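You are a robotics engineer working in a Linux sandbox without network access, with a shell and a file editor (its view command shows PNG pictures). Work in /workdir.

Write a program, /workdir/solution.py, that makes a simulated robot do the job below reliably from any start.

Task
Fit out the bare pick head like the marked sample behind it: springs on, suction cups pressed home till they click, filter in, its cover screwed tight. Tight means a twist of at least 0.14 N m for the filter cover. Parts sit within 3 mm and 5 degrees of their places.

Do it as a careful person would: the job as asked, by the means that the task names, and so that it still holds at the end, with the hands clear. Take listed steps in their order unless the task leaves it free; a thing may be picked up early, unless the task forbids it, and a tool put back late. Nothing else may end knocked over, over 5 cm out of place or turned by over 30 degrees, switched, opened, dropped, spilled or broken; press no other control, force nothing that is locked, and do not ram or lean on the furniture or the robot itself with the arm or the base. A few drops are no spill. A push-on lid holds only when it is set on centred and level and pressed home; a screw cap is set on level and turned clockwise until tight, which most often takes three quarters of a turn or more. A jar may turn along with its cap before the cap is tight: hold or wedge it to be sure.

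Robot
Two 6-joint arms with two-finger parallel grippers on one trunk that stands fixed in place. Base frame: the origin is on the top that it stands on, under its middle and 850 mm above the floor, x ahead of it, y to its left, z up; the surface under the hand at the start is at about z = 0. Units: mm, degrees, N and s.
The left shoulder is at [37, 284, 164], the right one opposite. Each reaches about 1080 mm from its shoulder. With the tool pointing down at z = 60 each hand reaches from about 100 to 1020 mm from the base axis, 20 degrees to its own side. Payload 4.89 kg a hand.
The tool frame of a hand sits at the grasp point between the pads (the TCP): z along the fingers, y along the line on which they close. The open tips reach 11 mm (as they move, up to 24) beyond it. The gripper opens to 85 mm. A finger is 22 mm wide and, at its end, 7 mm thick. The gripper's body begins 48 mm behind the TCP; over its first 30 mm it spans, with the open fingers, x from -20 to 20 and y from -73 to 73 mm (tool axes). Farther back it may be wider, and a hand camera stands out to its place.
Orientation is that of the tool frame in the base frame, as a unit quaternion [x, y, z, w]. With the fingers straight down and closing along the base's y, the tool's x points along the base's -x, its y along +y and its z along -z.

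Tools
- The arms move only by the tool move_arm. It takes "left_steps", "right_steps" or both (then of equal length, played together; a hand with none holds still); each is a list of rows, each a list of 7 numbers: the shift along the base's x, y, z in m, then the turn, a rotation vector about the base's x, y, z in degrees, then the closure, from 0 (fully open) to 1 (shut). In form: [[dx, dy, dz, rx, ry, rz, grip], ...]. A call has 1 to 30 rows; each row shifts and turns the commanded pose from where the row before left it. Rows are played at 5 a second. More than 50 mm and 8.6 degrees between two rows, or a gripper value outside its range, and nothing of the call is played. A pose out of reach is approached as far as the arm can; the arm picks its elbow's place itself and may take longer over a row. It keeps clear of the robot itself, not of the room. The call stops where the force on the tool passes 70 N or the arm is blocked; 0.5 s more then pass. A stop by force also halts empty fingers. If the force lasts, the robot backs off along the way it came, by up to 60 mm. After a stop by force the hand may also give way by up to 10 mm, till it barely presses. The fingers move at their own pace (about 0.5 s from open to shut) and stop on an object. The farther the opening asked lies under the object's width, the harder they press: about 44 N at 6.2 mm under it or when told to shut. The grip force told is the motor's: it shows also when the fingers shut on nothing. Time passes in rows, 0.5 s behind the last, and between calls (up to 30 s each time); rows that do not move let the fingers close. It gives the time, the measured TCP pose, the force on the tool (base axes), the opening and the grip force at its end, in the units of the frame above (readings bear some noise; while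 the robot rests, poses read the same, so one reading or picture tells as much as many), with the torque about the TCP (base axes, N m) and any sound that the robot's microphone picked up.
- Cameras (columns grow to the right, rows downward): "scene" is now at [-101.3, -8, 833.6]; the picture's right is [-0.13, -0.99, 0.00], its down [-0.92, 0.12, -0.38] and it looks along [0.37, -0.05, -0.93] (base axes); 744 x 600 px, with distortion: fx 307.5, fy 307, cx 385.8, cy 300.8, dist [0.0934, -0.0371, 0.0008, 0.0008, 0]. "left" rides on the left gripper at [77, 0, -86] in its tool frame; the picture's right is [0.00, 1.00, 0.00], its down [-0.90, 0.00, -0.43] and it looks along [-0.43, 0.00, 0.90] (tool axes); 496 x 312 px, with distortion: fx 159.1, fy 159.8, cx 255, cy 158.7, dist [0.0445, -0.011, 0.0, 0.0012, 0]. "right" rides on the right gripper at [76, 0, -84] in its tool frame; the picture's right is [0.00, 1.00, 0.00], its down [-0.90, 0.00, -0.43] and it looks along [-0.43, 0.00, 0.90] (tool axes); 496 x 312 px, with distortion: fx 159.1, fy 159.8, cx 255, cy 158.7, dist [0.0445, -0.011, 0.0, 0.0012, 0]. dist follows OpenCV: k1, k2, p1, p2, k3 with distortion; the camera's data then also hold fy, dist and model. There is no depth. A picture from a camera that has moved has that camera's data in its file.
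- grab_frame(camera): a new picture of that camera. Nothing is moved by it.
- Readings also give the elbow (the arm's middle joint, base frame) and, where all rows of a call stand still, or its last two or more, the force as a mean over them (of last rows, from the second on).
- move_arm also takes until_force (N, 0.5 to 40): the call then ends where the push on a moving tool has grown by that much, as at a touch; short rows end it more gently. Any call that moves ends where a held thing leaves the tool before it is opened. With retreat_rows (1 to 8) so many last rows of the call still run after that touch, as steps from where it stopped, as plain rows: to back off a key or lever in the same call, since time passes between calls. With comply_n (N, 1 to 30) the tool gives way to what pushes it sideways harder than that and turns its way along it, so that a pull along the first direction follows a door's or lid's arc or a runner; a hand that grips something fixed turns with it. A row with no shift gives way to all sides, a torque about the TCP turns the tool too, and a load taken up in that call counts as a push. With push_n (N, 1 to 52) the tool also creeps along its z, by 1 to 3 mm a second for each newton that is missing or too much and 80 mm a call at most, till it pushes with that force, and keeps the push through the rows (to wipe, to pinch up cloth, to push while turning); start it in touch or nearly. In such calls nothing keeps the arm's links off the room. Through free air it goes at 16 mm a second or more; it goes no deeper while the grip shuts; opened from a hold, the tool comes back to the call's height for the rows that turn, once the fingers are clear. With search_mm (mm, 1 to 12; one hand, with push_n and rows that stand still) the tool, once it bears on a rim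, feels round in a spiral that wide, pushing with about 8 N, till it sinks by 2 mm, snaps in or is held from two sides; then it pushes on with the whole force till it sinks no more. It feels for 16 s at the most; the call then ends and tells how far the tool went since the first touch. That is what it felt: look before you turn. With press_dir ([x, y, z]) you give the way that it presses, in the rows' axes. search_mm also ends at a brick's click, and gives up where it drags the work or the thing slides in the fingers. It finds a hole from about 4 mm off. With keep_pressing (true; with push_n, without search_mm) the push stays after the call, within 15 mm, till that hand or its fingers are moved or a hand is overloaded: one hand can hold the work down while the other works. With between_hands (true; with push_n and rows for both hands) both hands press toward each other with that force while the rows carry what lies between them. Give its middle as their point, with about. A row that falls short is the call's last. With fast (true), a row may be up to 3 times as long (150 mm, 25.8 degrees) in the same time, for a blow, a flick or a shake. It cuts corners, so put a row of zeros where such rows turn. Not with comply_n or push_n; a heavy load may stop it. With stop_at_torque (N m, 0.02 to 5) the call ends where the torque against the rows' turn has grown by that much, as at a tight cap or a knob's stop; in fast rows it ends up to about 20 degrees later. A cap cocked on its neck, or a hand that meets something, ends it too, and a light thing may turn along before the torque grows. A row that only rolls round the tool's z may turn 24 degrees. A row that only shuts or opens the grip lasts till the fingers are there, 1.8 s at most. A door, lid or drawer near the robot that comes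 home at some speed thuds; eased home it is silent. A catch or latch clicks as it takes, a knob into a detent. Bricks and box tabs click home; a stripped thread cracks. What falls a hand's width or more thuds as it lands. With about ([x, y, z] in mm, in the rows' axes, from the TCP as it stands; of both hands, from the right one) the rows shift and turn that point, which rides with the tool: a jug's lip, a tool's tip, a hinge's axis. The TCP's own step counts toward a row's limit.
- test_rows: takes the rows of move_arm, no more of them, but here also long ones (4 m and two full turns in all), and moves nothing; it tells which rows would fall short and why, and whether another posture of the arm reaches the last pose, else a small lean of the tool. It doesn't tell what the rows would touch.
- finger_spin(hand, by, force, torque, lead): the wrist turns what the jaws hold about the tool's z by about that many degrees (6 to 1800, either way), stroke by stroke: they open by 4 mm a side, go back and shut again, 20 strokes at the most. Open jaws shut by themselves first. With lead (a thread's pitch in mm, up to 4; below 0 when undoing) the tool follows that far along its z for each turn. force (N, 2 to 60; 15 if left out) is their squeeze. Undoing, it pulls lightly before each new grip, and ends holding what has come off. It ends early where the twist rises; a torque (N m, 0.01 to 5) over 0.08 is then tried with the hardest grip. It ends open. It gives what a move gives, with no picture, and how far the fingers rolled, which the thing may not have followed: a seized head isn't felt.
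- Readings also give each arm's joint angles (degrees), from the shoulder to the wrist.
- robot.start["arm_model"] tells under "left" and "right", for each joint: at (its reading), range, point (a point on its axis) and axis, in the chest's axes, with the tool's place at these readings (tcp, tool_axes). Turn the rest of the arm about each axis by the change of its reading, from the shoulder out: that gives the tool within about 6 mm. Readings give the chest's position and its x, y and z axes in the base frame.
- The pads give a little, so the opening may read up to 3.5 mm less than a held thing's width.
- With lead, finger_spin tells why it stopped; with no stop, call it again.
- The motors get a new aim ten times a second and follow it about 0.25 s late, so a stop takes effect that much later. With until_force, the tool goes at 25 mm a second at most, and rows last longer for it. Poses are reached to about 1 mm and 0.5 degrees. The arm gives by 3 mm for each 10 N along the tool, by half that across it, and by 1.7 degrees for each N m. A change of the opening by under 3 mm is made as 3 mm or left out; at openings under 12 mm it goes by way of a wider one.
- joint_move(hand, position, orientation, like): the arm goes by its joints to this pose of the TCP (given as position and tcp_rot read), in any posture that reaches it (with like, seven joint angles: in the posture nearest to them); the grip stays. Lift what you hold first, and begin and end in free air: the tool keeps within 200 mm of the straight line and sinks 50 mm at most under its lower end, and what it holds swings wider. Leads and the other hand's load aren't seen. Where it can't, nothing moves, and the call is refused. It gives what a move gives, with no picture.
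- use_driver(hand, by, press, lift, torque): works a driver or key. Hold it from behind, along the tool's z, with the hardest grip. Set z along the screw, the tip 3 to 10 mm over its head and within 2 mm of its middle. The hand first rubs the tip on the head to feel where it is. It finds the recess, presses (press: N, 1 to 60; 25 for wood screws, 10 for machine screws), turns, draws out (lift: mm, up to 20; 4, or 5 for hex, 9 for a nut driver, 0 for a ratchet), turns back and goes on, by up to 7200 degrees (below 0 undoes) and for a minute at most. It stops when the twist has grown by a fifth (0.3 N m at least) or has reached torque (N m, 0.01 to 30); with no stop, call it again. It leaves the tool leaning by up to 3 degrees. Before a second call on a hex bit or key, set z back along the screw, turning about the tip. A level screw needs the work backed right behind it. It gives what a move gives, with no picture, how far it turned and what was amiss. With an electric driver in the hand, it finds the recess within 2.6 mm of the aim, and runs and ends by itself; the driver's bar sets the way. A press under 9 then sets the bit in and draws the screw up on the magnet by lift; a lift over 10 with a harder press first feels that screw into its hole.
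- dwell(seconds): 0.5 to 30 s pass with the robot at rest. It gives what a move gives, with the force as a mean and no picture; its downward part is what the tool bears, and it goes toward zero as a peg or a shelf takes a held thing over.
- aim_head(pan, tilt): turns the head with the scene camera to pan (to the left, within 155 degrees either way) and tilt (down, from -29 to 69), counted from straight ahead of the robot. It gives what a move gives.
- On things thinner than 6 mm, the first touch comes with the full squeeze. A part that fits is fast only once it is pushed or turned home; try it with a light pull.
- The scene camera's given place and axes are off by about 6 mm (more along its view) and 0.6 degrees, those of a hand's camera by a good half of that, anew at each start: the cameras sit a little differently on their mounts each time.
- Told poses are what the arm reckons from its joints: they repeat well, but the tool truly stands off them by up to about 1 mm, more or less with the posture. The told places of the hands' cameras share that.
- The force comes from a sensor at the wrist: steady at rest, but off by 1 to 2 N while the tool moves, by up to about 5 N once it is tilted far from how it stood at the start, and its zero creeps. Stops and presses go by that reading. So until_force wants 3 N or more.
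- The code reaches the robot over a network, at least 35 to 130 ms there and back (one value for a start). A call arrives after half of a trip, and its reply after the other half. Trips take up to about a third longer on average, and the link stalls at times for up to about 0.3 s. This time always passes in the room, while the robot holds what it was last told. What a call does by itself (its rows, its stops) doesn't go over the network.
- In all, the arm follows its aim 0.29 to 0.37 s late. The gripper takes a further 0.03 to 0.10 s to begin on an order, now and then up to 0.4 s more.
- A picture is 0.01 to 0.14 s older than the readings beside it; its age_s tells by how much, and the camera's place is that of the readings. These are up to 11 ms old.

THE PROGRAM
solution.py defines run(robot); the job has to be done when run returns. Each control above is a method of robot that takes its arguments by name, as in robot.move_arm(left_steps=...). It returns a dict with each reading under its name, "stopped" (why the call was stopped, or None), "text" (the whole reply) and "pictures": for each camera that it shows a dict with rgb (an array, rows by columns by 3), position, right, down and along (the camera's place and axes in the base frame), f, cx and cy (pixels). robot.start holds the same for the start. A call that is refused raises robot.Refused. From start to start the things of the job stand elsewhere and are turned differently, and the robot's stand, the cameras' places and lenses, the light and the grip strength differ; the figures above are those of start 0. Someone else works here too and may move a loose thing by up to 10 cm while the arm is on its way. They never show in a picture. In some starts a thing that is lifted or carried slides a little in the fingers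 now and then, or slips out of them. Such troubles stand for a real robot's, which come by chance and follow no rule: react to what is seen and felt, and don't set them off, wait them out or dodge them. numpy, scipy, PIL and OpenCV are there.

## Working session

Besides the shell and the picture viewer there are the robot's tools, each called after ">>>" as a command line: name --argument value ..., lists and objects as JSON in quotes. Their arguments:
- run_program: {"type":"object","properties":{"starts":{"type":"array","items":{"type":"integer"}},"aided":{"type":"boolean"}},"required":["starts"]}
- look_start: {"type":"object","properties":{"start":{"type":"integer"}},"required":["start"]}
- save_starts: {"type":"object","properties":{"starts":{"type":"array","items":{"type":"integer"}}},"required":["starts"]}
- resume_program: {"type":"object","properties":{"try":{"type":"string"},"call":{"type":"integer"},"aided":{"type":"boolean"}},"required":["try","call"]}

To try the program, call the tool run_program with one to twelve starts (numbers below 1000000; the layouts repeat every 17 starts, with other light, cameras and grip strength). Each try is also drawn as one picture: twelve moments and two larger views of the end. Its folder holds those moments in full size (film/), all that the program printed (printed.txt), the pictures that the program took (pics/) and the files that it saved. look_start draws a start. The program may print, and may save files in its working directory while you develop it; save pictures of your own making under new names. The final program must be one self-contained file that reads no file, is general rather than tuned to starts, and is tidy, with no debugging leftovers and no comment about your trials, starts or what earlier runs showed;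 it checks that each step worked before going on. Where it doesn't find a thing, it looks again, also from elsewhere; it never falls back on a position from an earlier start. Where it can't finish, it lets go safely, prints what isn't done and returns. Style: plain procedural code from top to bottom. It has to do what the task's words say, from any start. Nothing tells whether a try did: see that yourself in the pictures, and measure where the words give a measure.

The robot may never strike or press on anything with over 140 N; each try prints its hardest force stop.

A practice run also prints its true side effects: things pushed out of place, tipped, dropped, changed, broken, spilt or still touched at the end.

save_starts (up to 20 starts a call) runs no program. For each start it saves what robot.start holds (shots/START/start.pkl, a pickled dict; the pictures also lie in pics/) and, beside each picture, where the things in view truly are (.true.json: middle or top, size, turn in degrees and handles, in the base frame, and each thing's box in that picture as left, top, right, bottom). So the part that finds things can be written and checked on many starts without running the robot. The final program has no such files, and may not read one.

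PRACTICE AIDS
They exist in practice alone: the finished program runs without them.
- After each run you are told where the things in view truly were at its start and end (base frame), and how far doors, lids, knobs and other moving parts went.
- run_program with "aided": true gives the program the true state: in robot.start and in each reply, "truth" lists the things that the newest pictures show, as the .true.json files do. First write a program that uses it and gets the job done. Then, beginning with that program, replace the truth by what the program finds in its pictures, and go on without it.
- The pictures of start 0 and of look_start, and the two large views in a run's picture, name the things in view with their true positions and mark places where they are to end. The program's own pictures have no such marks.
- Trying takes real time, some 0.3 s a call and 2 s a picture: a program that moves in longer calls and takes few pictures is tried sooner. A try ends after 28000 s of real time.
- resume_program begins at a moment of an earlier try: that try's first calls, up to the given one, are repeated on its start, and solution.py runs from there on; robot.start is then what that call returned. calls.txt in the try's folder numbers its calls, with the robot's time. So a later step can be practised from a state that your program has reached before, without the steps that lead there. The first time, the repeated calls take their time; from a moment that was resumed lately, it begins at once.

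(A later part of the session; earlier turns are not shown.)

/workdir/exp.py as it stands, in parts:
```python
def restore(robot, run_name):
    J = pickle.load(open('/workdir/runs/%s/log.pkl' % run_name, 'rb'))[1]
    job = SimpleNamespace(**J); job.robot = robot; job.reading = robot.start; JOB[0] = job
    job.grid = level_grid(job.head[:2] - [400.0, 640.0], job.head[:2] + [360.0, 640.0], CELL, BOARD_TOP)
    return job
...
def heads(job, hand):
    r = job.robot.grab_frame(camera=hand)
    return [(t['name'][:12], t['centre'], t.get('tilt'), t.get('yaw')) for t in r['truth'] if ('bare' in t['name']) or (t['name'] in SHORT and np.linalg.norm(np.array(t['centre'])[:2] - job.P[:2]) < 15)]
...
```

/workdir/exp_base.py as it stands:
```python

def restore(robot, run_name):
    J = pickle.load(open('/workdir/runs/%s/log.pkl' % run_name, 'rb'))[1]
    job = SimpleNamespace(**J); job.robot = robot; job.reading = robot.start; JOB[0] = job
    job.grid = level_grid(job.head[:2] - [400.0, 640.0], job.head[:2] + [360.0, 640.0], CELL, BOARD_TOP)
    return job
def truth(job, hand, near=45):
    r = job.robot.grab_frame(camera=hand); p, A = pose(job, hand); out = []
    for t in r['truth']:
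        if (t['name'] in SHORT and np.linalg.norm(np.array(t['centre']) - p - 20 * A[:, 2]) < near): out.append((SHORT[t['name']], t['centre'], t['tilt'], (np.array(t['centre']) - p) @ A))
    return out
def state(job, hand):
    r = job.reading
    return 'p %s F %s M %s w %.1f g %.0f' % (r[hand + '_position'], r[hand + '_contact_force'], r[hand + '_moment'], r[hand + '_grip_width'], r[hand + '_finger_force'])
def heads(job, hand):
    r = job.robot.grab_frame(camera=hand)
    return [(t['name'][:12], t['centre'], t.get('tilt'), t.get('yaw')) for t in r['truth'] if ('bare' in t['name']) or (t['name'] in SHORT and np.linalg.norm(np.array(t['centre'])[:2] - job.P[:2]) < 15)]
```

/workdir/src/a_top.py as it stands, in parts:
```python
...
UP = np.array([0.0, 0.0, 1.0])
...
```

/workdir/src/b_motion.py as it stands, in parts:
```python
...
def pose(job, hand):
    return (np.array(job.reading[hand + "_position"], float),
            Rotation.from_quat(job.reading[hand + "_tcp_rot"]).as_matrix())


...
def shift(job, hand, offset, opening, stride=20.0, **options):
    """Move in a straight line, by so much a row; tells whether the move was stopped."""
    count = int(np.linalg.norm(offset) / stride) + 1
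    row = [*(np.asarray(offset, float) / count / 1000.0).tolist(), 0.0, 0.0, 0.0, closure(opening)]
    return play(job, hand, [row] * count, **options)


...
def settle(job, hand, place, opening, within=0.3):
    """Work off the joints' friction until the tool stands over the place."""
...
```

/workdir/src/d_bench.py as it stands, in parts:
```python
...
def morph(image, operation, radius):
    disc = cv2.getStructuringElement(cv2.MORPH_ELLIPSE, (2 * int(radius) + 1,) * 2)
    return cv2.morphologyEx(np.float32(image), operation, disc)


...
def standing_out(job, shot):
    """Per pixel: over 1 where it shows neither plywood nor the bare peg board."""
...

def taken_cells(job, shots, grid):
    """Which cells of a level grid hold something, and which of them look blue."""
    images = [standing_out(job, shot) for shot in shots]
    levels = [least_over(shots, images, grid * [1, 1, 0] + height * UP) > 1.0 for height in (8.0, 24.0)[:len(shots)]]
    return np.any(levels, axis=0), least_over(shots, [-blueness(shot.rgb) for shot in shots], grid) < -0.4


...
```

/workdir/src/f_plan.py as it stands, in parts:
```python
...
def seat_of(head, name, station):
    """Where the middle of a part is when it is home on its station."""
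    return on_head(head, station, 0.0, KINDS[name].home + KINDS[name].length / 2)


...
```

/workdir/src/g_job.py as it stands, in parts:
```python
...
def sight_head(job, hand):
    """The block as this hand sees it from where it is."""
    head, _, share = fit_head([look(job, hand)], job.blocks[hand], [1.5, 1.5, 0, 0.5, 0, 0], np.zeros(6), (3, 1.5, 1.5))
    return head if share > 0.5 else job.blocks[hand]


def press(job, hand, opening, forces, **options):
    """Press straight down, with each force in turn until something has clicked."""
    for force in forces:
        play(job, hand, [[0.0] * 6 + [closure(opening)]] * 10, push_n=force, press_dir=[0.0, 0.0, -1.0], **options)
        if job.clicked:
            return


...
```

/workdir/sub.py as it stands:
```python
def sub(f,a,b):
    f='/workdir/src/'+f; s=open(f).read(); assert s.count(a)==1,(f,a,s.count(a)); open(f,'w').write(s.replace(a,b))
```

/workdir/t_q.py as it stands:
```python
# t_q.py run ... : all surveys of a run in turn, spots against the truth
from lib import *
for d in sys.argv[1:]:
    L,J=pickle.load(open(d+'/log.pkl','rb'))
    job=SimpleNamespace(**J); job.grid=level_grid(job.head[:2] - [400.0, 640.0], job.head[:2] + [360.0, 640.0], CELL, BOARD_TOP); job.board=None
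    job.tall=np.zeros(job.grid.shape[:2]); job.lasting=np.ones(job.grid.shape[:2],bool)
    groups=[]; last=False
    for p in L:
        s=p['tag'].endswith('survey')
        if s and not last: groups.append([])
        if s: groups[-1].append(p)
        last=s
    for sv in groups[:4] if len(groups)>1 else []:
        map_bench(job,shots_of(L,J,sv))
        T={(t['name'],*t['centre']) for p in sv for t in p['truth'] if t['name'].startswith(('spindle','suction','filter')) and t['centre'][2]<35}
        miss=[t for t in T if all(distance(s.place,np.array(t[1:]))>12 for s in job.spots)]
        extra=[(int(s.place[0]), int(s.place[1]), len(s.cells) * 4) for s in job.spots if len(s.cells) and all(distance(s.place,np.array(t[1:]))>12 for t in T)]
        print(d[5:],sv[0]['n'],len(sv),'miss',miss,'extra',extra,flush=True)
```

View /workdir/view/a.png

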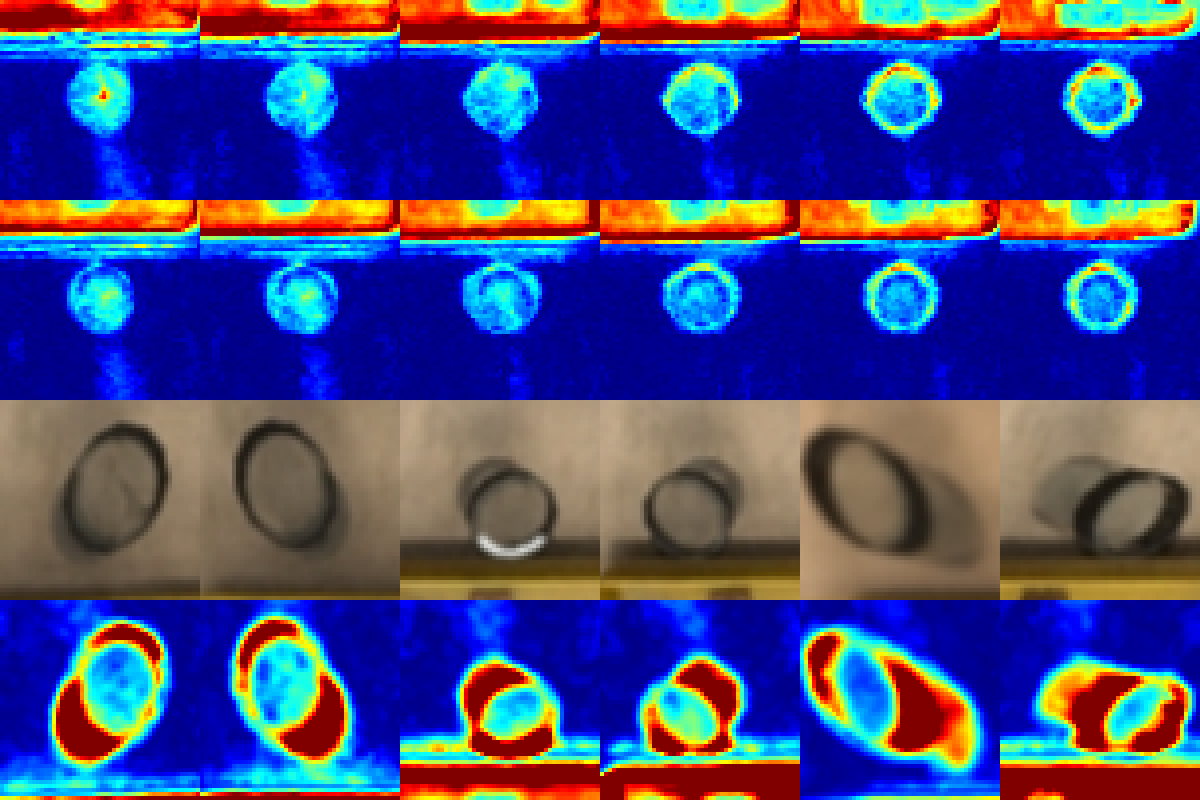

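```bash
cd /workdir; python - <<'EOF'
from sub import sub
sub('d_bench.py','''def taken_cells(job, shots, grid):
    """Which cells of a level grid hold something, and which of them look blue."""
    images = [standing_out(job, shot) for shot in shots]
''','''def filled(image):
    """The image with the small holes in what stands out filled, as the bench shows through the clear cover."""
    holes = ndimage.label(image < 0.8)[0]
    return np.where(morph(np.bincount(holes.ravel())[holes] * (holes > 0), cv2.MORPH_DILATE, 1) < 1500, 1.5, image)


def taken_cells(job, shots, grid):
    """Which cells of a level grid hold something, and which of them look blue."""
    images = [filled(standing_out(job, shot)) for shot in shots]
''')
EOF
sed -i 's/for sv in groups\[:4\] if len(groups)>1 else \[\]:/for sv in groups[:NG]:/; s/^for d in sys.argv\[1:\]:/NG=int(sys.argv[1])\nfor d in sys.argv[2:]:/' t_q.py
(python t_q.py 8 runs/055_start35 > /tmp/q1.txt &) ; python t_q.py 1 runs/055_start{22,36,37,38,40,41,43,45,46} runs/054_start{17,31,32} | cut -c1-220; sleep 20; cut -c1-220 /tmp/q1.txt
cat > e3.py <<'EOF'
def _run(robot):
    job = restore(robot, '055_start45'); hand='left'; job.active=hand; job.clicked=False
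    axes = pose(job,hand)[1]; sh=7.0
    seat = seat_of(sight_head(job, hand), 'spring', 26.0); job.P=seat
    home = seat - axes @ np.array([-4.1,0,22.2])
    print('seat',seat,'home',home, heads(job,hand))
    for o in [(0,0),(2.5,0),(0,2.5),(-2.5,0),(0,-2.5),(4,0),(0,4),(-4,0),(0,-4)]:
        settle(job, hand, home + [*o,46], sh)
        shift(job, hand, -14 * UP, sh, 1.5, until_force=4.0)
        p0=pose(job,hand)[0]-home; t0=job.reading['t']
        if p0[2]>36: press(job, hand, sh, (9.0,), search_mm=4.0)
        p=pose(job,hand)[0]-home
        print(o,p0,p,'%.1fs'%(job.reading['t']-t0),(job.reading['stopped'] or '')[30:70], heads(job,hand)[:1])
        shift(job, hand, (46 - p[2]) * UP, sh, 4.0)
EOF
cat exp_base.py e3.py > exp.py; ./build.sh exp.py
```

```text
055_start22 58 14 miss [] extra []
055_start36 62 14 miss [] extra []
055_start37 62 14 miss [] extra []
055_start38 58 14 miss [] extra []
055_start40 58 14 miss [('spindle spring', 138.0, 228.0, 23.0)] extra []
055_start41 62 14 miss [] extra []
055_start43 61 14 miss [] extra []
055_start45 63 14 miss [] extra []
055_start46 39 15 miss [] extra []
054_start17 58 14 miss [] extra []
054_start31 58 14 miss [] extra []
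054_start32 58 14 miss [] extra []
055_start35 61 14 miss [] extra []
055_start35 129 14 miss [] extra []
055_start35 198 23 miss [] extra [(110, 505, 180)]
055_start35 445 14 miss [] extra [(103, -351, 300), (111, 354, 440), (121, -481, 424), (474, 541, 284)]
055_start35 514 23 miss [] extra [(111, 504, 176)]
055_start35 733 14 miss [] extra [(43, 35, 68), (77, 334, 136), (103, -351, 396), (99, 344, 112), (119, 364, 372), (475, 541, 256)]
055_start35 834 14 miss [] extra [(43, 35, 68), (73, 333, 68), (95, -346, 156), (112, 355, 452), (473, 541, 312)]
055_start35 947 23 miss [] extra [(-72, -132, 68), (-60, -135, 112), (110, 506, 228)]
```

>>> resume_program --try "055_start45" --call 342 --aided true

```text
start 45: the program ran to its end; ended at 498 s after 70 calls; force stops 0; side effects: ph spring0 is still touched; picture: runs/056_start45/film.png
truly, at the start (base frame, mm): spindle spring middle [239.0, 421.0, 7.0], turned 28.0 degrees; spindle spring middle [271.0, 335.0, 23.0], turned -60.0 degrees; spindle spring middle [294.0, 296.0, 23.0], turned -60.0 degrees; filter cartridge middle [83.0, 265.0, 13.0], turned 22.0 degrees; suction cup middle [197.0, 33.0, 10.0], turned -53.0 degrees; suction cup middle [334.0, -179.0, 10.0], turned -81.0 degrees; suction cup middle [93.0, -142.0, 10.0], turned 44.0 degrees; filter cover middle [292.0, -114.0, 19.0], turned -112.0 degrees; tarnished contact middle [465.0, 9.0, 5.0], turned -95.0 degrees; tarnished contact middle [465.0, -25.0, 5.0], turned 80.0 degrees; yellow rework tray middle [450.0, -40.0, 14.0], turned -90.0 degrees; tarnished contact middle [430.0, -57.0, 5.0], turned -90.0 degrees; copper contact middle [440.0, 553.0, 5.0], turned -84.0 degrees; copper contact middle [440.0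, 521.0, 5.0], turned 86.0 degrees; copper contact middle [470.0, 556.0, 5.0], turned -80.0 degrees; copper contact middle [440.0, 490.0, 5.0], turned -92.0 degrees
truly, at the end (base frame, mm): spindle spring middle [275.0, 126.0, 90.0], turned 0.0 degrees; spindle spring middle [276.0, 178.0, 43.0], turned -149.0 degrees; spindle spring middle [327.0, 375.0, 7.0], turned -31.0 degrees; suction cup middle [197.0, 33.0, 10.0], turned -53.0 degrees; suction cup middle [334.0, -179.0, 10.0], turned -81.0 degrees; suction cup middle [93.0, -142.0, 10.0], turned 44.0 degrees; filter cover middle [292.0, -114.0, 19.0], turned -112.0 degrees; bare pick head middle [275.0, 100.0, 37.0], turned -90.0 degrees; peg board middle [271.0, 335.0, 9.0], turned -60.0 degrees; tarnished contact middle [465.0, 9.0, 5.0], turned -95.0 degrees; tarnished contact middle [430.0, -57.0, 5.0], turned -90.0 degrees; yellow rework tray middle [450.0, -40.0, 14.0], turned -90.0 degrees; tarnished contact middle [465.0, -25.0, 5.0], turned 80.0 degrees; tarnished contact middle [438.0, -89.0, 5.0], turned 86.0 degrees; start button middle [462.0, -195.0, 62.0], slid to -0.0 (shut 0.0, open 4.0); copper contact middle [440.0, 456.0, 5.0], turned 81.0 degrees
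truly, parts that move: start button slides from 0 (shut) to 4 (open) mm: -0 at the start, -0 to -0 on the way, -0 at the end; parts scale tare button slides from 0 (shut) to 2 (open) mm: -0 at the start, -0 to -0 on the way, -0 at the end; stop button slides from 0 (shut) to 4 (open) mm: -0 at the start, -0 to -0 on the way, -0 at the end; main switch turns from 0 (shut) to 90 (open) degrees: 90 at the start, 90 to 90 on the way, 90 at the end; speed dial turns from -60 (shut) to 60 (open) degrees: 0 at the start, 0 to 0 on the way, 0 at the end; zero button slides from 0 (shut) to 4 (open) mm: -0 at the start, -0 to -0 on the way, -0 at the end; direction switch turns from -45 (shut) to 45 (open) degrees: 45 at the start, 45 to 45 on the way, 45 at the end; hood lamp switch turns from 0 (shut) to 90 (open) degrees: 90 at the start, 90 to 90 on the way, 90 at the end
seat [274.1 125.9  43. ] home [255.5 125.9  55.9] [('spindle spri', [274.0, 126.0, 92.0], 179, -3.0), ('bare pick he', [275.0, 100.0, 37.0], 0, -90.0)]
(0, 0) [ 0.3  0.3 32. ] [ 0.3  0.3 32. ] 0.0s  [('spindle spri', [274.0, 126.0, 75.0], 179, -3.0)]
(2.5, 0) [ 2.6 -0.3 40.3] [ 0.7 -0.7 -0.1] 6.6s  it sank and bears again, or is held fro [('spindle spri', [275.0, 125.0, 43.0], 179, -2.0)]
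(0, 2.5) [ 0.1  2.1 39.5] [ 0.9  0.6 -0.1] 7.6s  it sank and bears again, or is held fro [('spindle spri', [275.0, 127.0, 43.0], 179, -2.0)]
(-2.5, 0) [-2.2 -0.5 39.7] [ 0.4 -0.1 -0.4] 7.1s  it sank and bears again, or is held fro [('spindle spri', [274.0, 126.0, 43.0], 179, -2.0)]
(0, -2.5) [ 0.1 -2.2 39.6] [ 0.8 -0.8 -0.6] 6.6s  it sank and bears again, or is held fro [('spindle spri', [275.0, 125.0, 43.0], 179, -2.0)]
(4, 0) [ 4.4  0.  39.4] [ 1.1  0.2 -0.9] 8.3s  it sank and bears again, or is held fro [('spindle spri', [275.0, 126.0, 43.0], 179, -1.0)]
(0, 4) [ 0.4  3.6 39.1] [ 0.4  0.8 -1. ] 7.8s  it sank and bears again, or is held fro [('spindle spri', [274.0, 127.0, 43.0], 179, -1.0)]
(-4, 0) [-3.9 -0.7 39.1] [ 0.1  0.5 -1.1] 9.8s  it sank and bears again, or is held fro [('spindle spri', [274.0, 127.0, 43.0], 179, -1.0)]
(0, -4) [-0.2 -4.2 38.6] [ 0.9 -0.6 -1.3] 9.2s  it sank and bears again, or is held fro [('spindle spri', [275.0, 126.0, 43.0], 179, 0.0)]
```

```bash
cd /workdir; cat build.sh; wc -l src/*; cat src/a_top.py src/b_motion.py
```

```text
#!/bin/sh
cd /workdir
if [ "$1" = final ]; then cat src/[a-g]_*.py > solution.py; else cat src/[a-g]_*.py src/z_dev.py $1 > solution.py; fi
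python3 -c "import ast;ast.parse(open('/workdir/solution.py').read())"
   55 src/a_top.py
  239 src/b_motion.py
  143 src/c_camera.py
  221 src/d_bench.py
   84 src/dev_collect.py
   88 src/e_parts.py
  186 src/f_plan.py
  444 src/g_job.py
   74 src/z_dev.py
 1534 total
"""Fit out the bare pick head: three springs, three suction cups, the filter and its cover.

Lengths are in mm, angles in degrees and forces in N, all in the robot's base frame.
"""
import contextlib
import functools
import itertools
from types import SimpleNamespace

import cv2
import numpy as np
from scipy import ndimage
from scipy.optimize import least_squares
from scipy.spatial.transform import Rotation

HANDS = ("left", "right")
SIDE = {"left": 1, "right": -1}
UP = np.array([0.0, 0.0, 1.0])
FULL_OPENING = 85.2
TRAVEL_HEIGHT, LOW_TRAVEL_HEIGHT = 150.0, 110.0
CELL = 2.0
CAMERA = np.array([77.0, 0.0, -85.0])
CAMERA_AXES = np.array([[0.0, 1.0, 0.0], [-0.9, 0.0, -0.43], [-0.43, 0.0, 0.9]])

BLOCK_LENGTH, BLOCK_WIDTH, BLOCK_TOP = 200.0, 44.0, 28.0
PLATE_LENGTH, PLATE_WIDTH = 250.0, 62.0
BOARD_LENGTH, BOARD_WIDTH, BOARD_TOP = 140.0, 50.0, 8.0
PEGS = (-45.0, 0.0, 45.0)
SPINDLES, BOSS = (78.0, 26.0, -26.0), -78.0
THREAD_PITCH, COVER_TRAVEL = 1.5, 5.0
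TIGHT = 0.22

# For each kind of part: its size, the openings to go round it and to hold it, how far under its top it is held,
# the heights of its foot over the block where it meets its pin and where it is home, whether it fits the pin
# closely, whether it goes on either way up, and its half width from foot to top.
KINDS = {
    "spring": SimpleNamespace(length=30.0, width=13.7, wide=26.0, shut=7.0, hold=7.0, meets=40.0, home=0.0,
                              snug=False, either_way=True, profile=[(-15, 6.8), (15, 6.8)]),
    "cup": SimpleNamespace(length=21.0, width=17.0, wide=30.0, shut=5.0, hold=7.0, meets=40.0, home=29.5,
                           snug=True, either_way=False,
                           profile=[(-10.5, 7.6), (0.5, 7.6), (1.5, 6.6), (3.5, 8.4), (5.8, 6.6), (10.5, 9.0)]),
    "filter": SimpleNamespace(length=26.0, width=18.0, wide=30.0, shut=11.0, hold=8.0, meets=22.0, home=7.0,
                              snug=True, either_way=True, profile=[(-13, 8.8), (13, 8.8)]),
    "cover": SimpleNamespace(length=38.0, width=33.0, wide=46.0, shut=26.0, hold=10.0, meets=33.0, home=5.0,
                             snug=False, either_way=False, profile=[(-19, 16.5), (-9, 16.5), (-8.9, 14.2), (19, 14.2)]),
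}
# A lying part that is taken by its two ends is handled like a short, wide one that stands.
ENDWISE = " held by its ends"
KINDS.update({name + ENDWISE: SimpleNamespace(length=kind.width, width=kind.length, wide=kind.length + 14.0,
                                              shut=kind.length - 5.0, hold=kind.width / 2)
              for name, kind in KINDS.items()})


class Mishap(Exception):
    """A step did not work."""


# ---------------------------------------------------------------- the arms

def other(hand):
    return "right" if hand == "left" else "left"


def wrap(angle):
    return (angle + 180.0) % 360.0 - 180.0


def heading(angle):
    return np.array([np.cos(np.radians(angle)), np.sin(np.radians(angle)), 0.0])


def bearing(vector):
    return np.degrees(np.arctan2(vector[1], vector[0]))


def distance(points, place):
    """How far the points are from a place, as seen from above."""
    return np.linalg.norm((points - place)[..., :2], axis=-1)


def tool_axes(yaw, tilt=0.0):
    """Tool frame with a level closing line; a positive tilt raises the camera's side."""
    return Rotation.from_euler("ZY", [yaw, tilt + 180.0], degrees=True).as_matrix()


def yaw_and_tilt(axes):
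    yaw = np.degrees(np.arctan2(-axes[0, 1], axes[1, 1]))
    return yaw, np.degrees(np.arctan2(-axes[:, 2] @ heading(yaw), -axes[2, 2]))


def pose(job, hand):
    return (np.array(job.reading[hand + "_position"], float),
            Rotation.from_quat(job.reading[hand + "_tcp_rot"]).as_matrix())


def tip_reach(opening):
    """How far the finger tips stand beyond the tool's centre point."""
    return float(np.interp(opening, [0, 18, 35, 55, 70, 85], [24.0, 24.2, 23.2, 19.9, 16.2, 10.8]))


def wrist_and_swing(job, hand, place, axes):
    """Where the wrist is for a tool pose, and the heading of the arm's plane."""
    wrist = place - 242.0 * axes[:, 2]
    offset = wrist - job.bases[hand]
    return wrist, bearing(offset) + SIDE[hand] * np.degrees(np.arcsin(134.0 / max(np.hypot(*offset[:2]), 134.0)))


def posture(job, hand, place, axes):
    """The arm's joint centres for a tool pose, or None where the joints do not allow it."""
    base, (wrist, swing) = job.bases[hand], wrist_and_swing(job, hand, place, axes)
    ahead, across = heading(swing), heading(swing + 90.0)
    link = np.cross(axes[:, 2], across)
    if np.hypot(*(wrist - base)[:2]) < 145.0 or np.linalg.norm(link) < 0.3:
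        return None
    link /= np.linalg.norm(link)
    bend = wrist - 100.0 * link
    out, rise = (bend - base) @ ahead, (bend - base)[2]
    span = np.hypot(out, rise)
    roll = np.degrees(np.arctan2(axes[:, 1] @ link, -axes[:, 0] @ link))
    if not 158.0 < span < 800.0 or abs(roll) > 171.0 or abs(swing) > 165.0:
        return None
    lift = np.arctan2(rise, out) + np.arccos((425.0 ** 2 + span ** 2 - 392.0 ** 2) / (850.0 * span))
    elbow = base + 425.0 * (np.cos(lift) * ahead + np.sin(lift) * UP)
    return SimpleNamespace(swing=swing, inward=-SIDE[hand] * across, elbow=elbow, wrist=wrist, bend=bend)


def line_gap(points, start, end):
    along = np.clip((points - start) @ (end - start) / ((end - start) @ (end - start)), 0.0, 1.0)
    return np.linalg.norm(points - start - along[:, None] * (end - start), axis=1)


def hand_boxes(opening):
    """Boxes (low corner, high corner) round the hand's +y half, in the tool frame."""
    tip, half = tip_reach(opening), opening / 2.0
    return np.array([[[-11, half, tip - 20], [11, half + 7.5, tip]],
                     [[-11, half, tip - 38], [11, half + 14, tip - 20]],
                     [[-16, half, tip - 52], [16, half + 26, tip - 36]],
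                     [[-20, 0, -100], [20, min(half + 48, 73), tip - 52]],
                     [[-40, 0, -290], [40, 42, -72]],
                     [[30, 0, -125], [100, 24, -68]]], float)


def body_gap(job, hand, place, axes, opening):
    """Rough distance from the hand and wrist to the robot's own base, upper arms and mast."""
    arm = posture(job, hand, place, axes)
    if arm is None:
        return -np.inf
    wide = min(opening / 2.0 + 48.0, 73.0) - 20.0
    balls = np.array([[0, opening / 2, 5, 14], [0, -opening / 2, 5, 14], [0, wide, -60, 22], [0, -wide, -60, 22],
                      [0, 0, -95, 42], [0, 0, -145, 42], [0, 0, -195, 42], [0, 0, -242, 50], [77, 0, -90, 22]])
    centres = np.vstack([place + balls[:, :3] @ axes.T, arm.bend])
    radii = np.append(balls[:, 3], 50.0)
    base, far_base = job.bases[hand], job.bases[other(hand)]
    far_arm = posture(job, other(hand), *pose(job, other(hand)))
    rods = [(base * [1, 1, 0], base, 70.0), (base, base + 145.0 * arm.inward, 62.0),
            (base + 138.0 * arm.inward, arm.elbow + 138.0 * arm.inward, 54.0),
            (far_base * [1, 1, 0], far_base, 70.0), (np.zeros(3), 130.0 * UP, 62.0), (np.zeros(3), 800.0 * UP, 40.0)]
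    if far_arm is not None:
        rods += [(far_base, far_base + 145.0 * far_arm.inward, 62.0),
                 (far_base + 138.0 * far_arm.inward, far_arm.elbow + 138.0 * far_arm.inward, 54.0)]
    return min((line_gap(centres, start, end) - radii - radius).min() for start, end, radius in rods)


def route(job, hand, start, goal, height=TRAVEL_HEIGHT):
    """Poses from start to goal: up, round the arm's base with the tool upright, and down."""
    base, ends = job.bases[hand], []
    for place, axes in (start, goal):
        swing, (yaw, tilt) = wrist_and_swing(job, hand, place, axes)[1], yaw_and_tilt(axes)
        ends.append(np.r_[distance(place, base), bearing(place - base), place[2], swing + wrap(yaw - swing), tilt])
    first, last = ends
    raised = [np.r_[end[:2], max(end[2], height), end[3:]] for end in ends]
    keys = [first, *raised, last]
    if abs(last[3] - first[3]) > 20.0 or abs(last[1] - first[1]) > 20.0:
        keys[2:2] = [np.r_[max(end[0], 300.0), end[1:4], 0.0] for end in raised]
    poses = []
    for here, there in zip(keys, keys[1:]):
        change = there - here
        length = np.linalg.norm([change[0], np.radians(change[1]) * max(here[0], there[0]), change[2]])
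        if length < 0.01 and np.hypot(*change[3:]) < 0.01:
            continue
        count = int(max(length / 45.0, np.hypot(*change[3:]) / 7.5)) + 1
        for key in np.linspace(here, there, count + 1)[1:]:
            poses.append((base * [1, 1, 0] + key[0] * heading(key[1]) + key[2] * UP, tool_axes(*key[3:])))
    return poses or [goal]


def closure(opening):
    return float(np.clip(1.0 - opening / FULL_OPENING, 0.0, 1.0))


def rows_through(start, poses, opening):
    """The rows that take the tool from the start through the poses."""
    rows = []
    for (place, axes), (next_place, next_axes) in zip([start] + poses, poses):
        turn = Rotation.from_matrix(next_axes @ axes.T).as_rotvec(degrees=True)
        rows.append([*((next_place - place) / 1000.0).tolist(), *turn.tolist(), closure(opening)])
    return rows


def passable(job, hand, poses, opening):
    """Whether the arm can follow these poses from where it is."""
    if any(posture(job, hand, *each) is None for each in poses[len(poses) // 2:]):
        return False
    few = [poses[i] for i in np.unique(np.linspace(0, len(poses) - 1, 30).round().astype(int))]
    try:
        reply = job.robot.test_rows(**{hand + "_steps": rows_through(pose(job, hand), few, opening)})
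    except job.robot.Refused:
        return False
    return "fall short" not in reply["text"]


def note(job, reply):
    """Keep the newest readings, and remember whether a click was heard."""
    job.reading = reply
    job.clicked |= any(line.startswith("heard") and ("snap" in line or "click" in line)
                       for line in reply["text"].splitlines())


def play(job, hand, rows, **options):
    """Play rows; tells whether they were stopped."""
    for first in range(0, len(rows), 30):
        note(job, job.robot.move_arm(**{hand + "_steps": rows[first:first + 30]}, **options))
        if job.reading["stopped"]:
            return True
    return False


def follow(job, hand, poses, opening):
    """Move through the poses and check that the hand has got to the last."""
    rows = []
    for row in rows_through(pose(job, hand), poses, opening):
        count = int(max(np.linalg.norm(row[:3]) / 0.049, np.linalg.norm(row[3:6]) / 8.5)) + 1
        rows += [[value / count for value in row[:6]] + row[6:]] * count
    stopped = play(job, hand, rows)
    if not stopped and 4.0 < np.linalg.norm(pose(job, hand)[0] - poses[-1][0]) < 30.0:
        stopped = shift(job, hand, poses[-1][0] - pose(job, hand)[0], opening)
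    if stopped and job.held and "left the tool" in job.reading["stopped"]:
        raise Mishap(f"the {job.held.kind} has slipped out of the fingers")
    if stopped or np.linalg.norm(pose(job, hand)[0] - poses[-1][0]) > 4.0:
        raise Mishap(f"the {hand} hand did not get where it was sent")


def travel(job, hand, goal, opening, height=TRAVEL_HEIGHT, then=()):
    """Go to a pose if the arm can get there and on through the poses in `then`."""
    poses = route(job, hand, pose(job, hand), goal, height)
    if not passable(job, hand, poses + list(then), opening):
        return False
    follow(job, hand, poses, opening)
    return True


def shift(job, hand, offset, opening, stride=20.0, **options):
    """Move in a straight line, by so much a row; tells whether the move was stopped."""
    count = int(np.linalg.norm(offset) / stride) + 1
    row = [*(np.asarray(offset, float) / count / 1000.0).tolist(), 0.0, 0.0, 0.0, closure(opening)]
    return play(job, hand, [row] * count, **options)


def set_fingers(job, hand, opening):
    shift(job, hand, np.zeros(3), opening)
    return job.reading[hand + "_grip_width"]


def settle(job, hand, place, opening, within=0.3):
    """Work off the joints' friction until the tool stands over the place."""
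    for gain in (1.0, 0.7, 0.7, 0.5, 0.5, 0.5, 0.5):
        error = place - pose(job, hand)[0]
        if np.hypot(*error[:2]) < within and abs(error[2]) < 1.0:
            break
        shift(job, hand, gain * error, opening)


def withdraw(job, hand, place, yaw, opening):
    """Take a hand to a place in free air: by a route, else with a step aside first, else by its joints."""
    (here, axes), goal = pose(job, hand), (place, tool_axes(yaw))
    if np.linalg.norm(here - place) < 10.0 or travel(job, hand, goal, opening, place[2]):
        return
    outward = bearing(here - job.bases[hand])
    for height, turn in itertools.product((TRAVEL_HEIGHT, LOW_TRAVEL_HEIGHT), (None, 0, 60, -60, 120, -120, 180)):
        via = here * [1, 1, 0] + height * UP + (0.0 if turn is None else 70.0 * heading(outward + turn)), axes
        poses = [via] + route(job, hand, via, goal, height)
        if passable(job, hand, poses, opening):
            follow(job, hand, poses, opening)
            return
    shift(job, hand, max(200.0 - here[2], 0.0) * UP, opening)
    note(job, job.robot.joint_move(hand=hand, position=(place + max(250.0 - place[2], 0.0) * UP).tolist(),
                                   orientation=Rotation.from_matrix(goal[1]).as_quat().tolist(),
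                                   like=list(job.robot.start[hand + "_joint angles"])))


def park(job, hand):
    """Take a hand up and out to its own side, clear of the other arm."""
    yaw = 70.0 * SIDE[hand]
    withdraw(job, hand, job.bases[hand] * [1, 1, 0] + 380.0 * heading(yaw) + 330.0 * UP, yaw, FULL_OPENING)
```

```bash
cd /workdir; cat src/d_bench.py
```

```text
# ---------------------------------------------------------------- the bench

def log_colours(shot):
    """Per pixel: brightness, coolness and greenness on a log scale, and whether it is in view."""
    logs = np.log(cv2.GaussianBlur(shot.rgb, (0, 0), 0.7) + 0.04)
    tone = np.stack([logs.mean(-1), logs[..., 2] - logs[..., 0], logs @ np.float32([-0.55, 1.0, -0.45])], axis=-1)
    return tone, in_view(shot, np.dstack(np.indices(logs.shape[:2])[::-1]))


def wood_colour(shots):
    """The plywood's colour, from pictures that show little else that is warm and light."""
    tone = np.vstack([each[seen] for each, seen in map(log_colours, shots)])
    return np.median(tone[(np.abs(tone - [0.0, -0.45, 0.0]) < [1.5, 0.4, 0.09]).all(-1)], axis=0)


def tones(shot):
    """Per pixel: brightness, coolness and greenness as log ratios to the bare plywood round it."""
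    tone, seen = log_colours(shot)
    wood = seen & (np.abs(tone - shot.wood) < [0.8, 0.09, 0.04]).all(-1)
    usual = np.median(tone[wood], axis=0) if wood.mean() > 0.02 else shot.wood
    wood = (seen & (np.abs(tone - usual) < [0.4, 0.1, 0.04]).all(-1)).astype(np.float32)
    nearby = cv2.GaussianBlur((tone - usual) * wood[..., None], (0, 0), 18)
    return tone - usual - nearby / (cv2.GaussianBlur(wood, (0, 0), 18)[..., None] + 0.02)


def strangeness(tone):
    """Over 1 where a pixel is not plywood: cooler or darker than it, or of a strong colour."""
    return np.max([(tone[..., 1] - 0.18 * np.minimum(tone[..., 0], 0.0)) / 0.085, -tone[..., 1] / 0.4,
                   np.abs(tone[..., 2]) / 0.1], axis=0)


def least_over(shots, images, points, unseen=9.0):
    """The least value that any picture shows at each point; far views count for less."""
    least = np.full(points.shape[:-1], unseen)
    for shot, image in zip(shots, images):
        pixels = project(shot, points)
        far = np.maximum(np.linalg.norm((points - shot.origin)[..., :2], axis=-1) - 190.0, 0.0) / 150.0
        least = np.where(in_view(shot, pixels), np.minimum(least, sample(image, pixels) + far), least)
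    return least


def within(points, middle, angle, length, width):
    """Which points lie in a rectangle, as seen from above."""
    offset = points[..., :2] - middle[:2]
    return (np.abs(offset @ heading(angle)[:2]) < length / 2) & (np.abs(offset @ heading(angle + 90.0)[:2]) < width / 2)


def morph(image, operation, radius):
    disc = cv2.getStructuringElement(cv2.MORPH_ELLIPSE, (2 * int(radius) + 1,) * 2)
    return cv2.morphologyEx(np.float32(image), operation, disc)


def best_outline(image, grid, profile, band, allowed):
    """Middle, heading and contrast of the shape, given as (along, half width), that stands out most round about."""
    step, (along, half_width) = grid[1, 0, 0] - grid[0, 0, 0], np.transpose(profile)
    half = np.ceil((np.hypot(along[-1], half_width.max()) + 1.5 * band) / step) * step
    near, best = level_grid([-half, -half], [half, half], step, 0.0), (None, 0.0, -np.inf)
    for angle in np.arange(0.0, 360.0 if np.ptp(half_width) else 180.0, 2.0):
        ahead, aside = near @ heading(angle), near @ heading(angle + 90.0)
        outside = np.maximum(np.abs(ahead) - along[-1], np.abs(aside) - np.interp(ahead, along, half_width))
        inner = np.clip(0.5 - outside / step, 0.0, 1.0)
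        outer = np.clip(0.5 - (outside - band) / step, 0.0, 1.0) - inner
        score = cv2.filter2D(np.float32(image), -1, np.float32(inner / inner.sum() - outer / outer.sum()))[allowed]
        if score.max() > best[2]:
            best = (grid[allowed][score.argmax()], angle, float(score.max()))
    return best


def on_board(job, points, margin=0.0):
    if job.board is None:
        return np.zeros(points.shape[:-1], bool)
    return within(points, *job.board, BOARD_LENGTH + 2 * margin, BOARD_WIDTH + 2 * margin)


def under_head(job, points, margin=0.0):
    return within(points, job.head, job.head[3], PLATE_LENGTH + 2 * margin, PLATE_WIDTH + 2 * margin)


def standing_out(job, shot):
    """Per pixel: over 1 where it shows neither plywood nor the bare peg board."""
    tone = tones(shot)
    value = strangeness(tone)
    if job.board is None:
        return value
    middle, angle = job.board
    corners = np.array([[1, 1], [1, -1], [-1, -1], [-1, 1]]) * [BOARD_LENGTH / 2 + 3, BOARD_WIDTH / 2 + 3]
    sides = np.linspace(corners, np.roll(corners, 1, axis=0), 9).reshape(-1, 2)
    rim = middle + sides @ [heading(angle), heading(angle + 90.0)]
    pixels = np.int32(project(shot, np.vstack([rim, rim - BOARD_TOP * UP])) + 0.5)
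    board = cv2.fillConvexPoly(np.zeros(value.shape, np.uint8), cv2.convexHull(pixels), 1) > 0
    if not board.any():
        return value
    lighter = (tone[..., 0] - np.percentile(tone[..., 0][board], 25)) / 0.2
    steel = np.minimum(lighter, (tone[..., 1] + 0.1 * np.minimum(tone[..., 0], 0.0)) / 0.09)
    return np.where(board, morph(np.maximum(steel, blueness(shot.rgb) / 0.35), cv2.MORPH_CLOSE, 3), value)


def filled(image):
    """The image with the small holes in what stands out filled, as the bench shows through the clear cover."""
    holes = ndimage.label(image < 0.8)[0]
    return np.where(morph(np.bincount(holes.ravel())[holes] * (holes > 0), cv2.MORPH_DILATE, 1) < 1500, 1.5, image)


def taken_cells(job, shots, grid):
    """Which cells of a level grid hold something, and which of them look blue."""
    images = [filled(standing_out(job, shot)) for shot in shots]
    levels = [least_over(shots, images, grid * [1, 1, 0] + height * UP) > 1.0 for height in (8.0, 24.0)[:len(shots)]]
    return np.any(levels, axis=0), least_over(shots, [-blueness(shot.rgb) for shot in shots], grid) < -0.4


def new_spot(place, cells, blue, kind=None):
    """A place where something small is; which part it is, and how it stands or lies, is made out later."""
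    return SimpleNamespace(place=place * [1, 1, 0], cells=cells, blue=blue, kind=kind, part=None)


def spots_in(job, grid, taken, blue):
    """The small things among the taken cells; blue ones are kept apart from others that they touch."""
    spots, blue = [], morph(morph(blue, cv2.MORPH_CLOSE, 3), cv2.MORPH_DILATE, 1)
    for is_blue in (True, False):
        cells = taken & (blue == is_blue) & ~under_head(job, grid, 2.0)
        labels, count = ndimage.label(morph(cells, cv2.MORPH_OPEN, 2))
        patches = (grid[labels == label] for label in range(1, count + 1))
        spots += [new_spot(patch.mean(0), patch, is_blue) for patch in patches if len(patch) < 600]
    return spots


def spots_near(job, shot, place):
    """The small things that one picture shows round a place, other than the parts already made out."""
    grid = level_grid(place[:2] - 90.0, place[:2] + 90.0, CELL, BOARD_TOP)
    taken, blue = taken_cells(job, [shot], grid)
    taken &= in_view(shot, project(shot, grid)) & (job.tall[cells_of(job, grid)] == 0.0)
    for part in (spot.part for spot in job.spots if spot.part):
        taken &= ~covered_by(part, grid, 4.0)
    spots = spots_in(job, grid, morph(taken, cv2.MORPH_CLOSE, 2) > 0, blue)
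    return [spot for spot in spots if distance(spot.place, place) < 60.0]


def greatest_heights(shots, all_tones, places):
    """How high things can reach at the places: no higher than where plywood or a low yellow thing shows behind."""
    shapes = [morph(strangeness(tone), cv2.MORPH_CLOSE, 3) for tone in all_tones]
    yellows = [morph((tone[..., 1] < -0.4) & (tone[..., 2] > 0.1), cv2.MORPH_CLOSE, 7) for tone in all_tones]
    high_shapes = [shape * (1.0 - yellow) for shape, yellow in zip(shapes, yellows)]
    heights = np.full(len(places), 22.0)
    for height in np.arange(20.0, 81.0, 12.0):
        heights[least_over(shots, shapes if height < 30.0 else high_shapes, places + height * UP) > 1.0] = height + 14.0
    return heights


def mark_sample(job, shots):
    """Give the sample its true heights: a flat plate, the red block and the row of parts on it."""
    red = least_over(shots, [-redness(shot.rgb) for shot in shots], job.grid * [1, 1, 0] + BLOCK_TOP * UP) < -0.45
    labels = ndimage.label(red & (job.tall > 0.0))[0]
    for label in np.flatnonzero(np.bincount(labels.ravel())[1:] > 1200) + 1:
        middle, sides, angle = cv2.minAreaRect(job.grid[labels == label][:, :2].astype(np.float32))
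        if abs(max(sides) - BLOCK_LENGTH) < 30.0 and abs(min(sides) - BLOCK_WIDTH) < 30.0:
            angle += 90.0 * (sides[1] > sides[0])
            for longer, width, height in ((50.0, 140.0, 8.0), (6.0, 58.0, 30.0), (-6.0, 42.0, 82.0)):
                part = within(job.grid, np.array(middle), angle, BLOCK_LENGTH + longer, width)
                job.tall[part & (job.tall > 0.0)] = height


def map_bench(job, shots):
    """Note the peg board, how tall the large things can be at most, and the spots where small things are.

    A small thing that has come to rest against a large one is told from it by the maps made before.
    """
    grid = job.grid
    all_tones = [tones(shot) for shot in shots]
    rim = np.pad(np.zeros(np.array(grid.shape[:2]) - 30, bool), 15, constant_values=True)
    foreign = least_over(shots, [strangeness(tone) for tone in all_tones], grid) > 1.0
    foreign = (foreign & ~under_head(job, grid, 2.0)) | rim
    dark = morph(least_over(shots, [-tone[..., 0] for tone in all_tones], grid) > 0.45, cv2.MORPH_CLOSE, 5)
    profile = [(way * BOARD_LENGTH / 2, BOARD_WIDTH / 2) for way in (-1, 1)]
    middle, angle, contrast = best_outline(foreign * (0.6 + 0.4 * dark), grid, profile, 8.0, foreign)
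    job.board = (middle, angle) if contrast > 0.6 else None
    taken, blue = taken_cells(job, shots, grid)
    taken |= rim
    solid = morph(taken & ~under_head(job, grid, 2.0) & ~on_board(job, grid, 2.0), cv2.MORPH_CLOSE, 3)
    gaps = ndimage.label(solid == 0)[0]
    solid[np.bincount(gaps.ravel())[gaps] < 400] = 1.0
    large = morph(morph(solid, cv2.MORPH_OPEN, 22.0 / CELL), cv2.MORPH_DILATE, 4) * solid > 0
    job.lasting &= large
    job.spots = spots_in(job, grid, taken & ~job.lasting, blue)
    for spot in job.spots:
        large[cells_of(job, spot.cells)] = False
    job.tall = np.zeros(large.shape)
    job.tall[large] = greatest_heights(shots, all_tones, grid[large] * [1, 1, 0])
    mark_sample(job, shots)
    for peg in pegs(job):
        if all(distance(spot.place, peg) > 15.0 for spot in job.spots):
            job.spots.append(new_spot(peg, np.zeros((0, 3)), False))


def pegs(job):
    return [] if job.board is None else [job.board[0] + along * heading(job.board[1]) for along in PEGS]


def cells_of(job, points):
    """The indices of the map's cells under the points."""
    index = np.round((points[..., :2] - job.grid[0, 0, :2]) / CELL).astype(int)
    return tuple(np.moveaxis(np.clip(index, 0, np.array(job.tall.shape) - 1), -1, 0))


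def room_heights(job, but_spot=None, but_station=None):
    """How high things stand on each cell, and the same with ever wider margins round them."""
    grid, head = job.grid, job.head
    heights = np.max([BOARD_TOP * on_board(job, grid), 6.0 * under_head(job, grid),
                      22.0 * within(grid, head, head[3], BLOCK_LENGTH + 22.0, PLATE_WIDTH),
                      BLOCK_TOP * within(grid, head, head[3], BLOCK_LENGTH, BLOCK_WIDTH), job.tall], axis=0)
    for peg in pegs(job):
        if but_spot is None or distance(but_spot.place, peg) > 6.0:
            heights[distance(grid, peg) < 3.0] = 19.0
    for spot in job.spots:
        if spot is not but_spot:
            heights[cells_of(job, spot.cells)] = 40.0
    for station in (*SPINDLES, BOSS):
        if station != but_station:
            heights[distance(grid, on_head(head, station)) < (18.0 if station == BOSS else 9.5)] = 80.0
    return [morph(heights, cv2.MORPH_DILATE, margin / CELL) for margin in (2.0, 4.0, 8.0, 14.0)]
```

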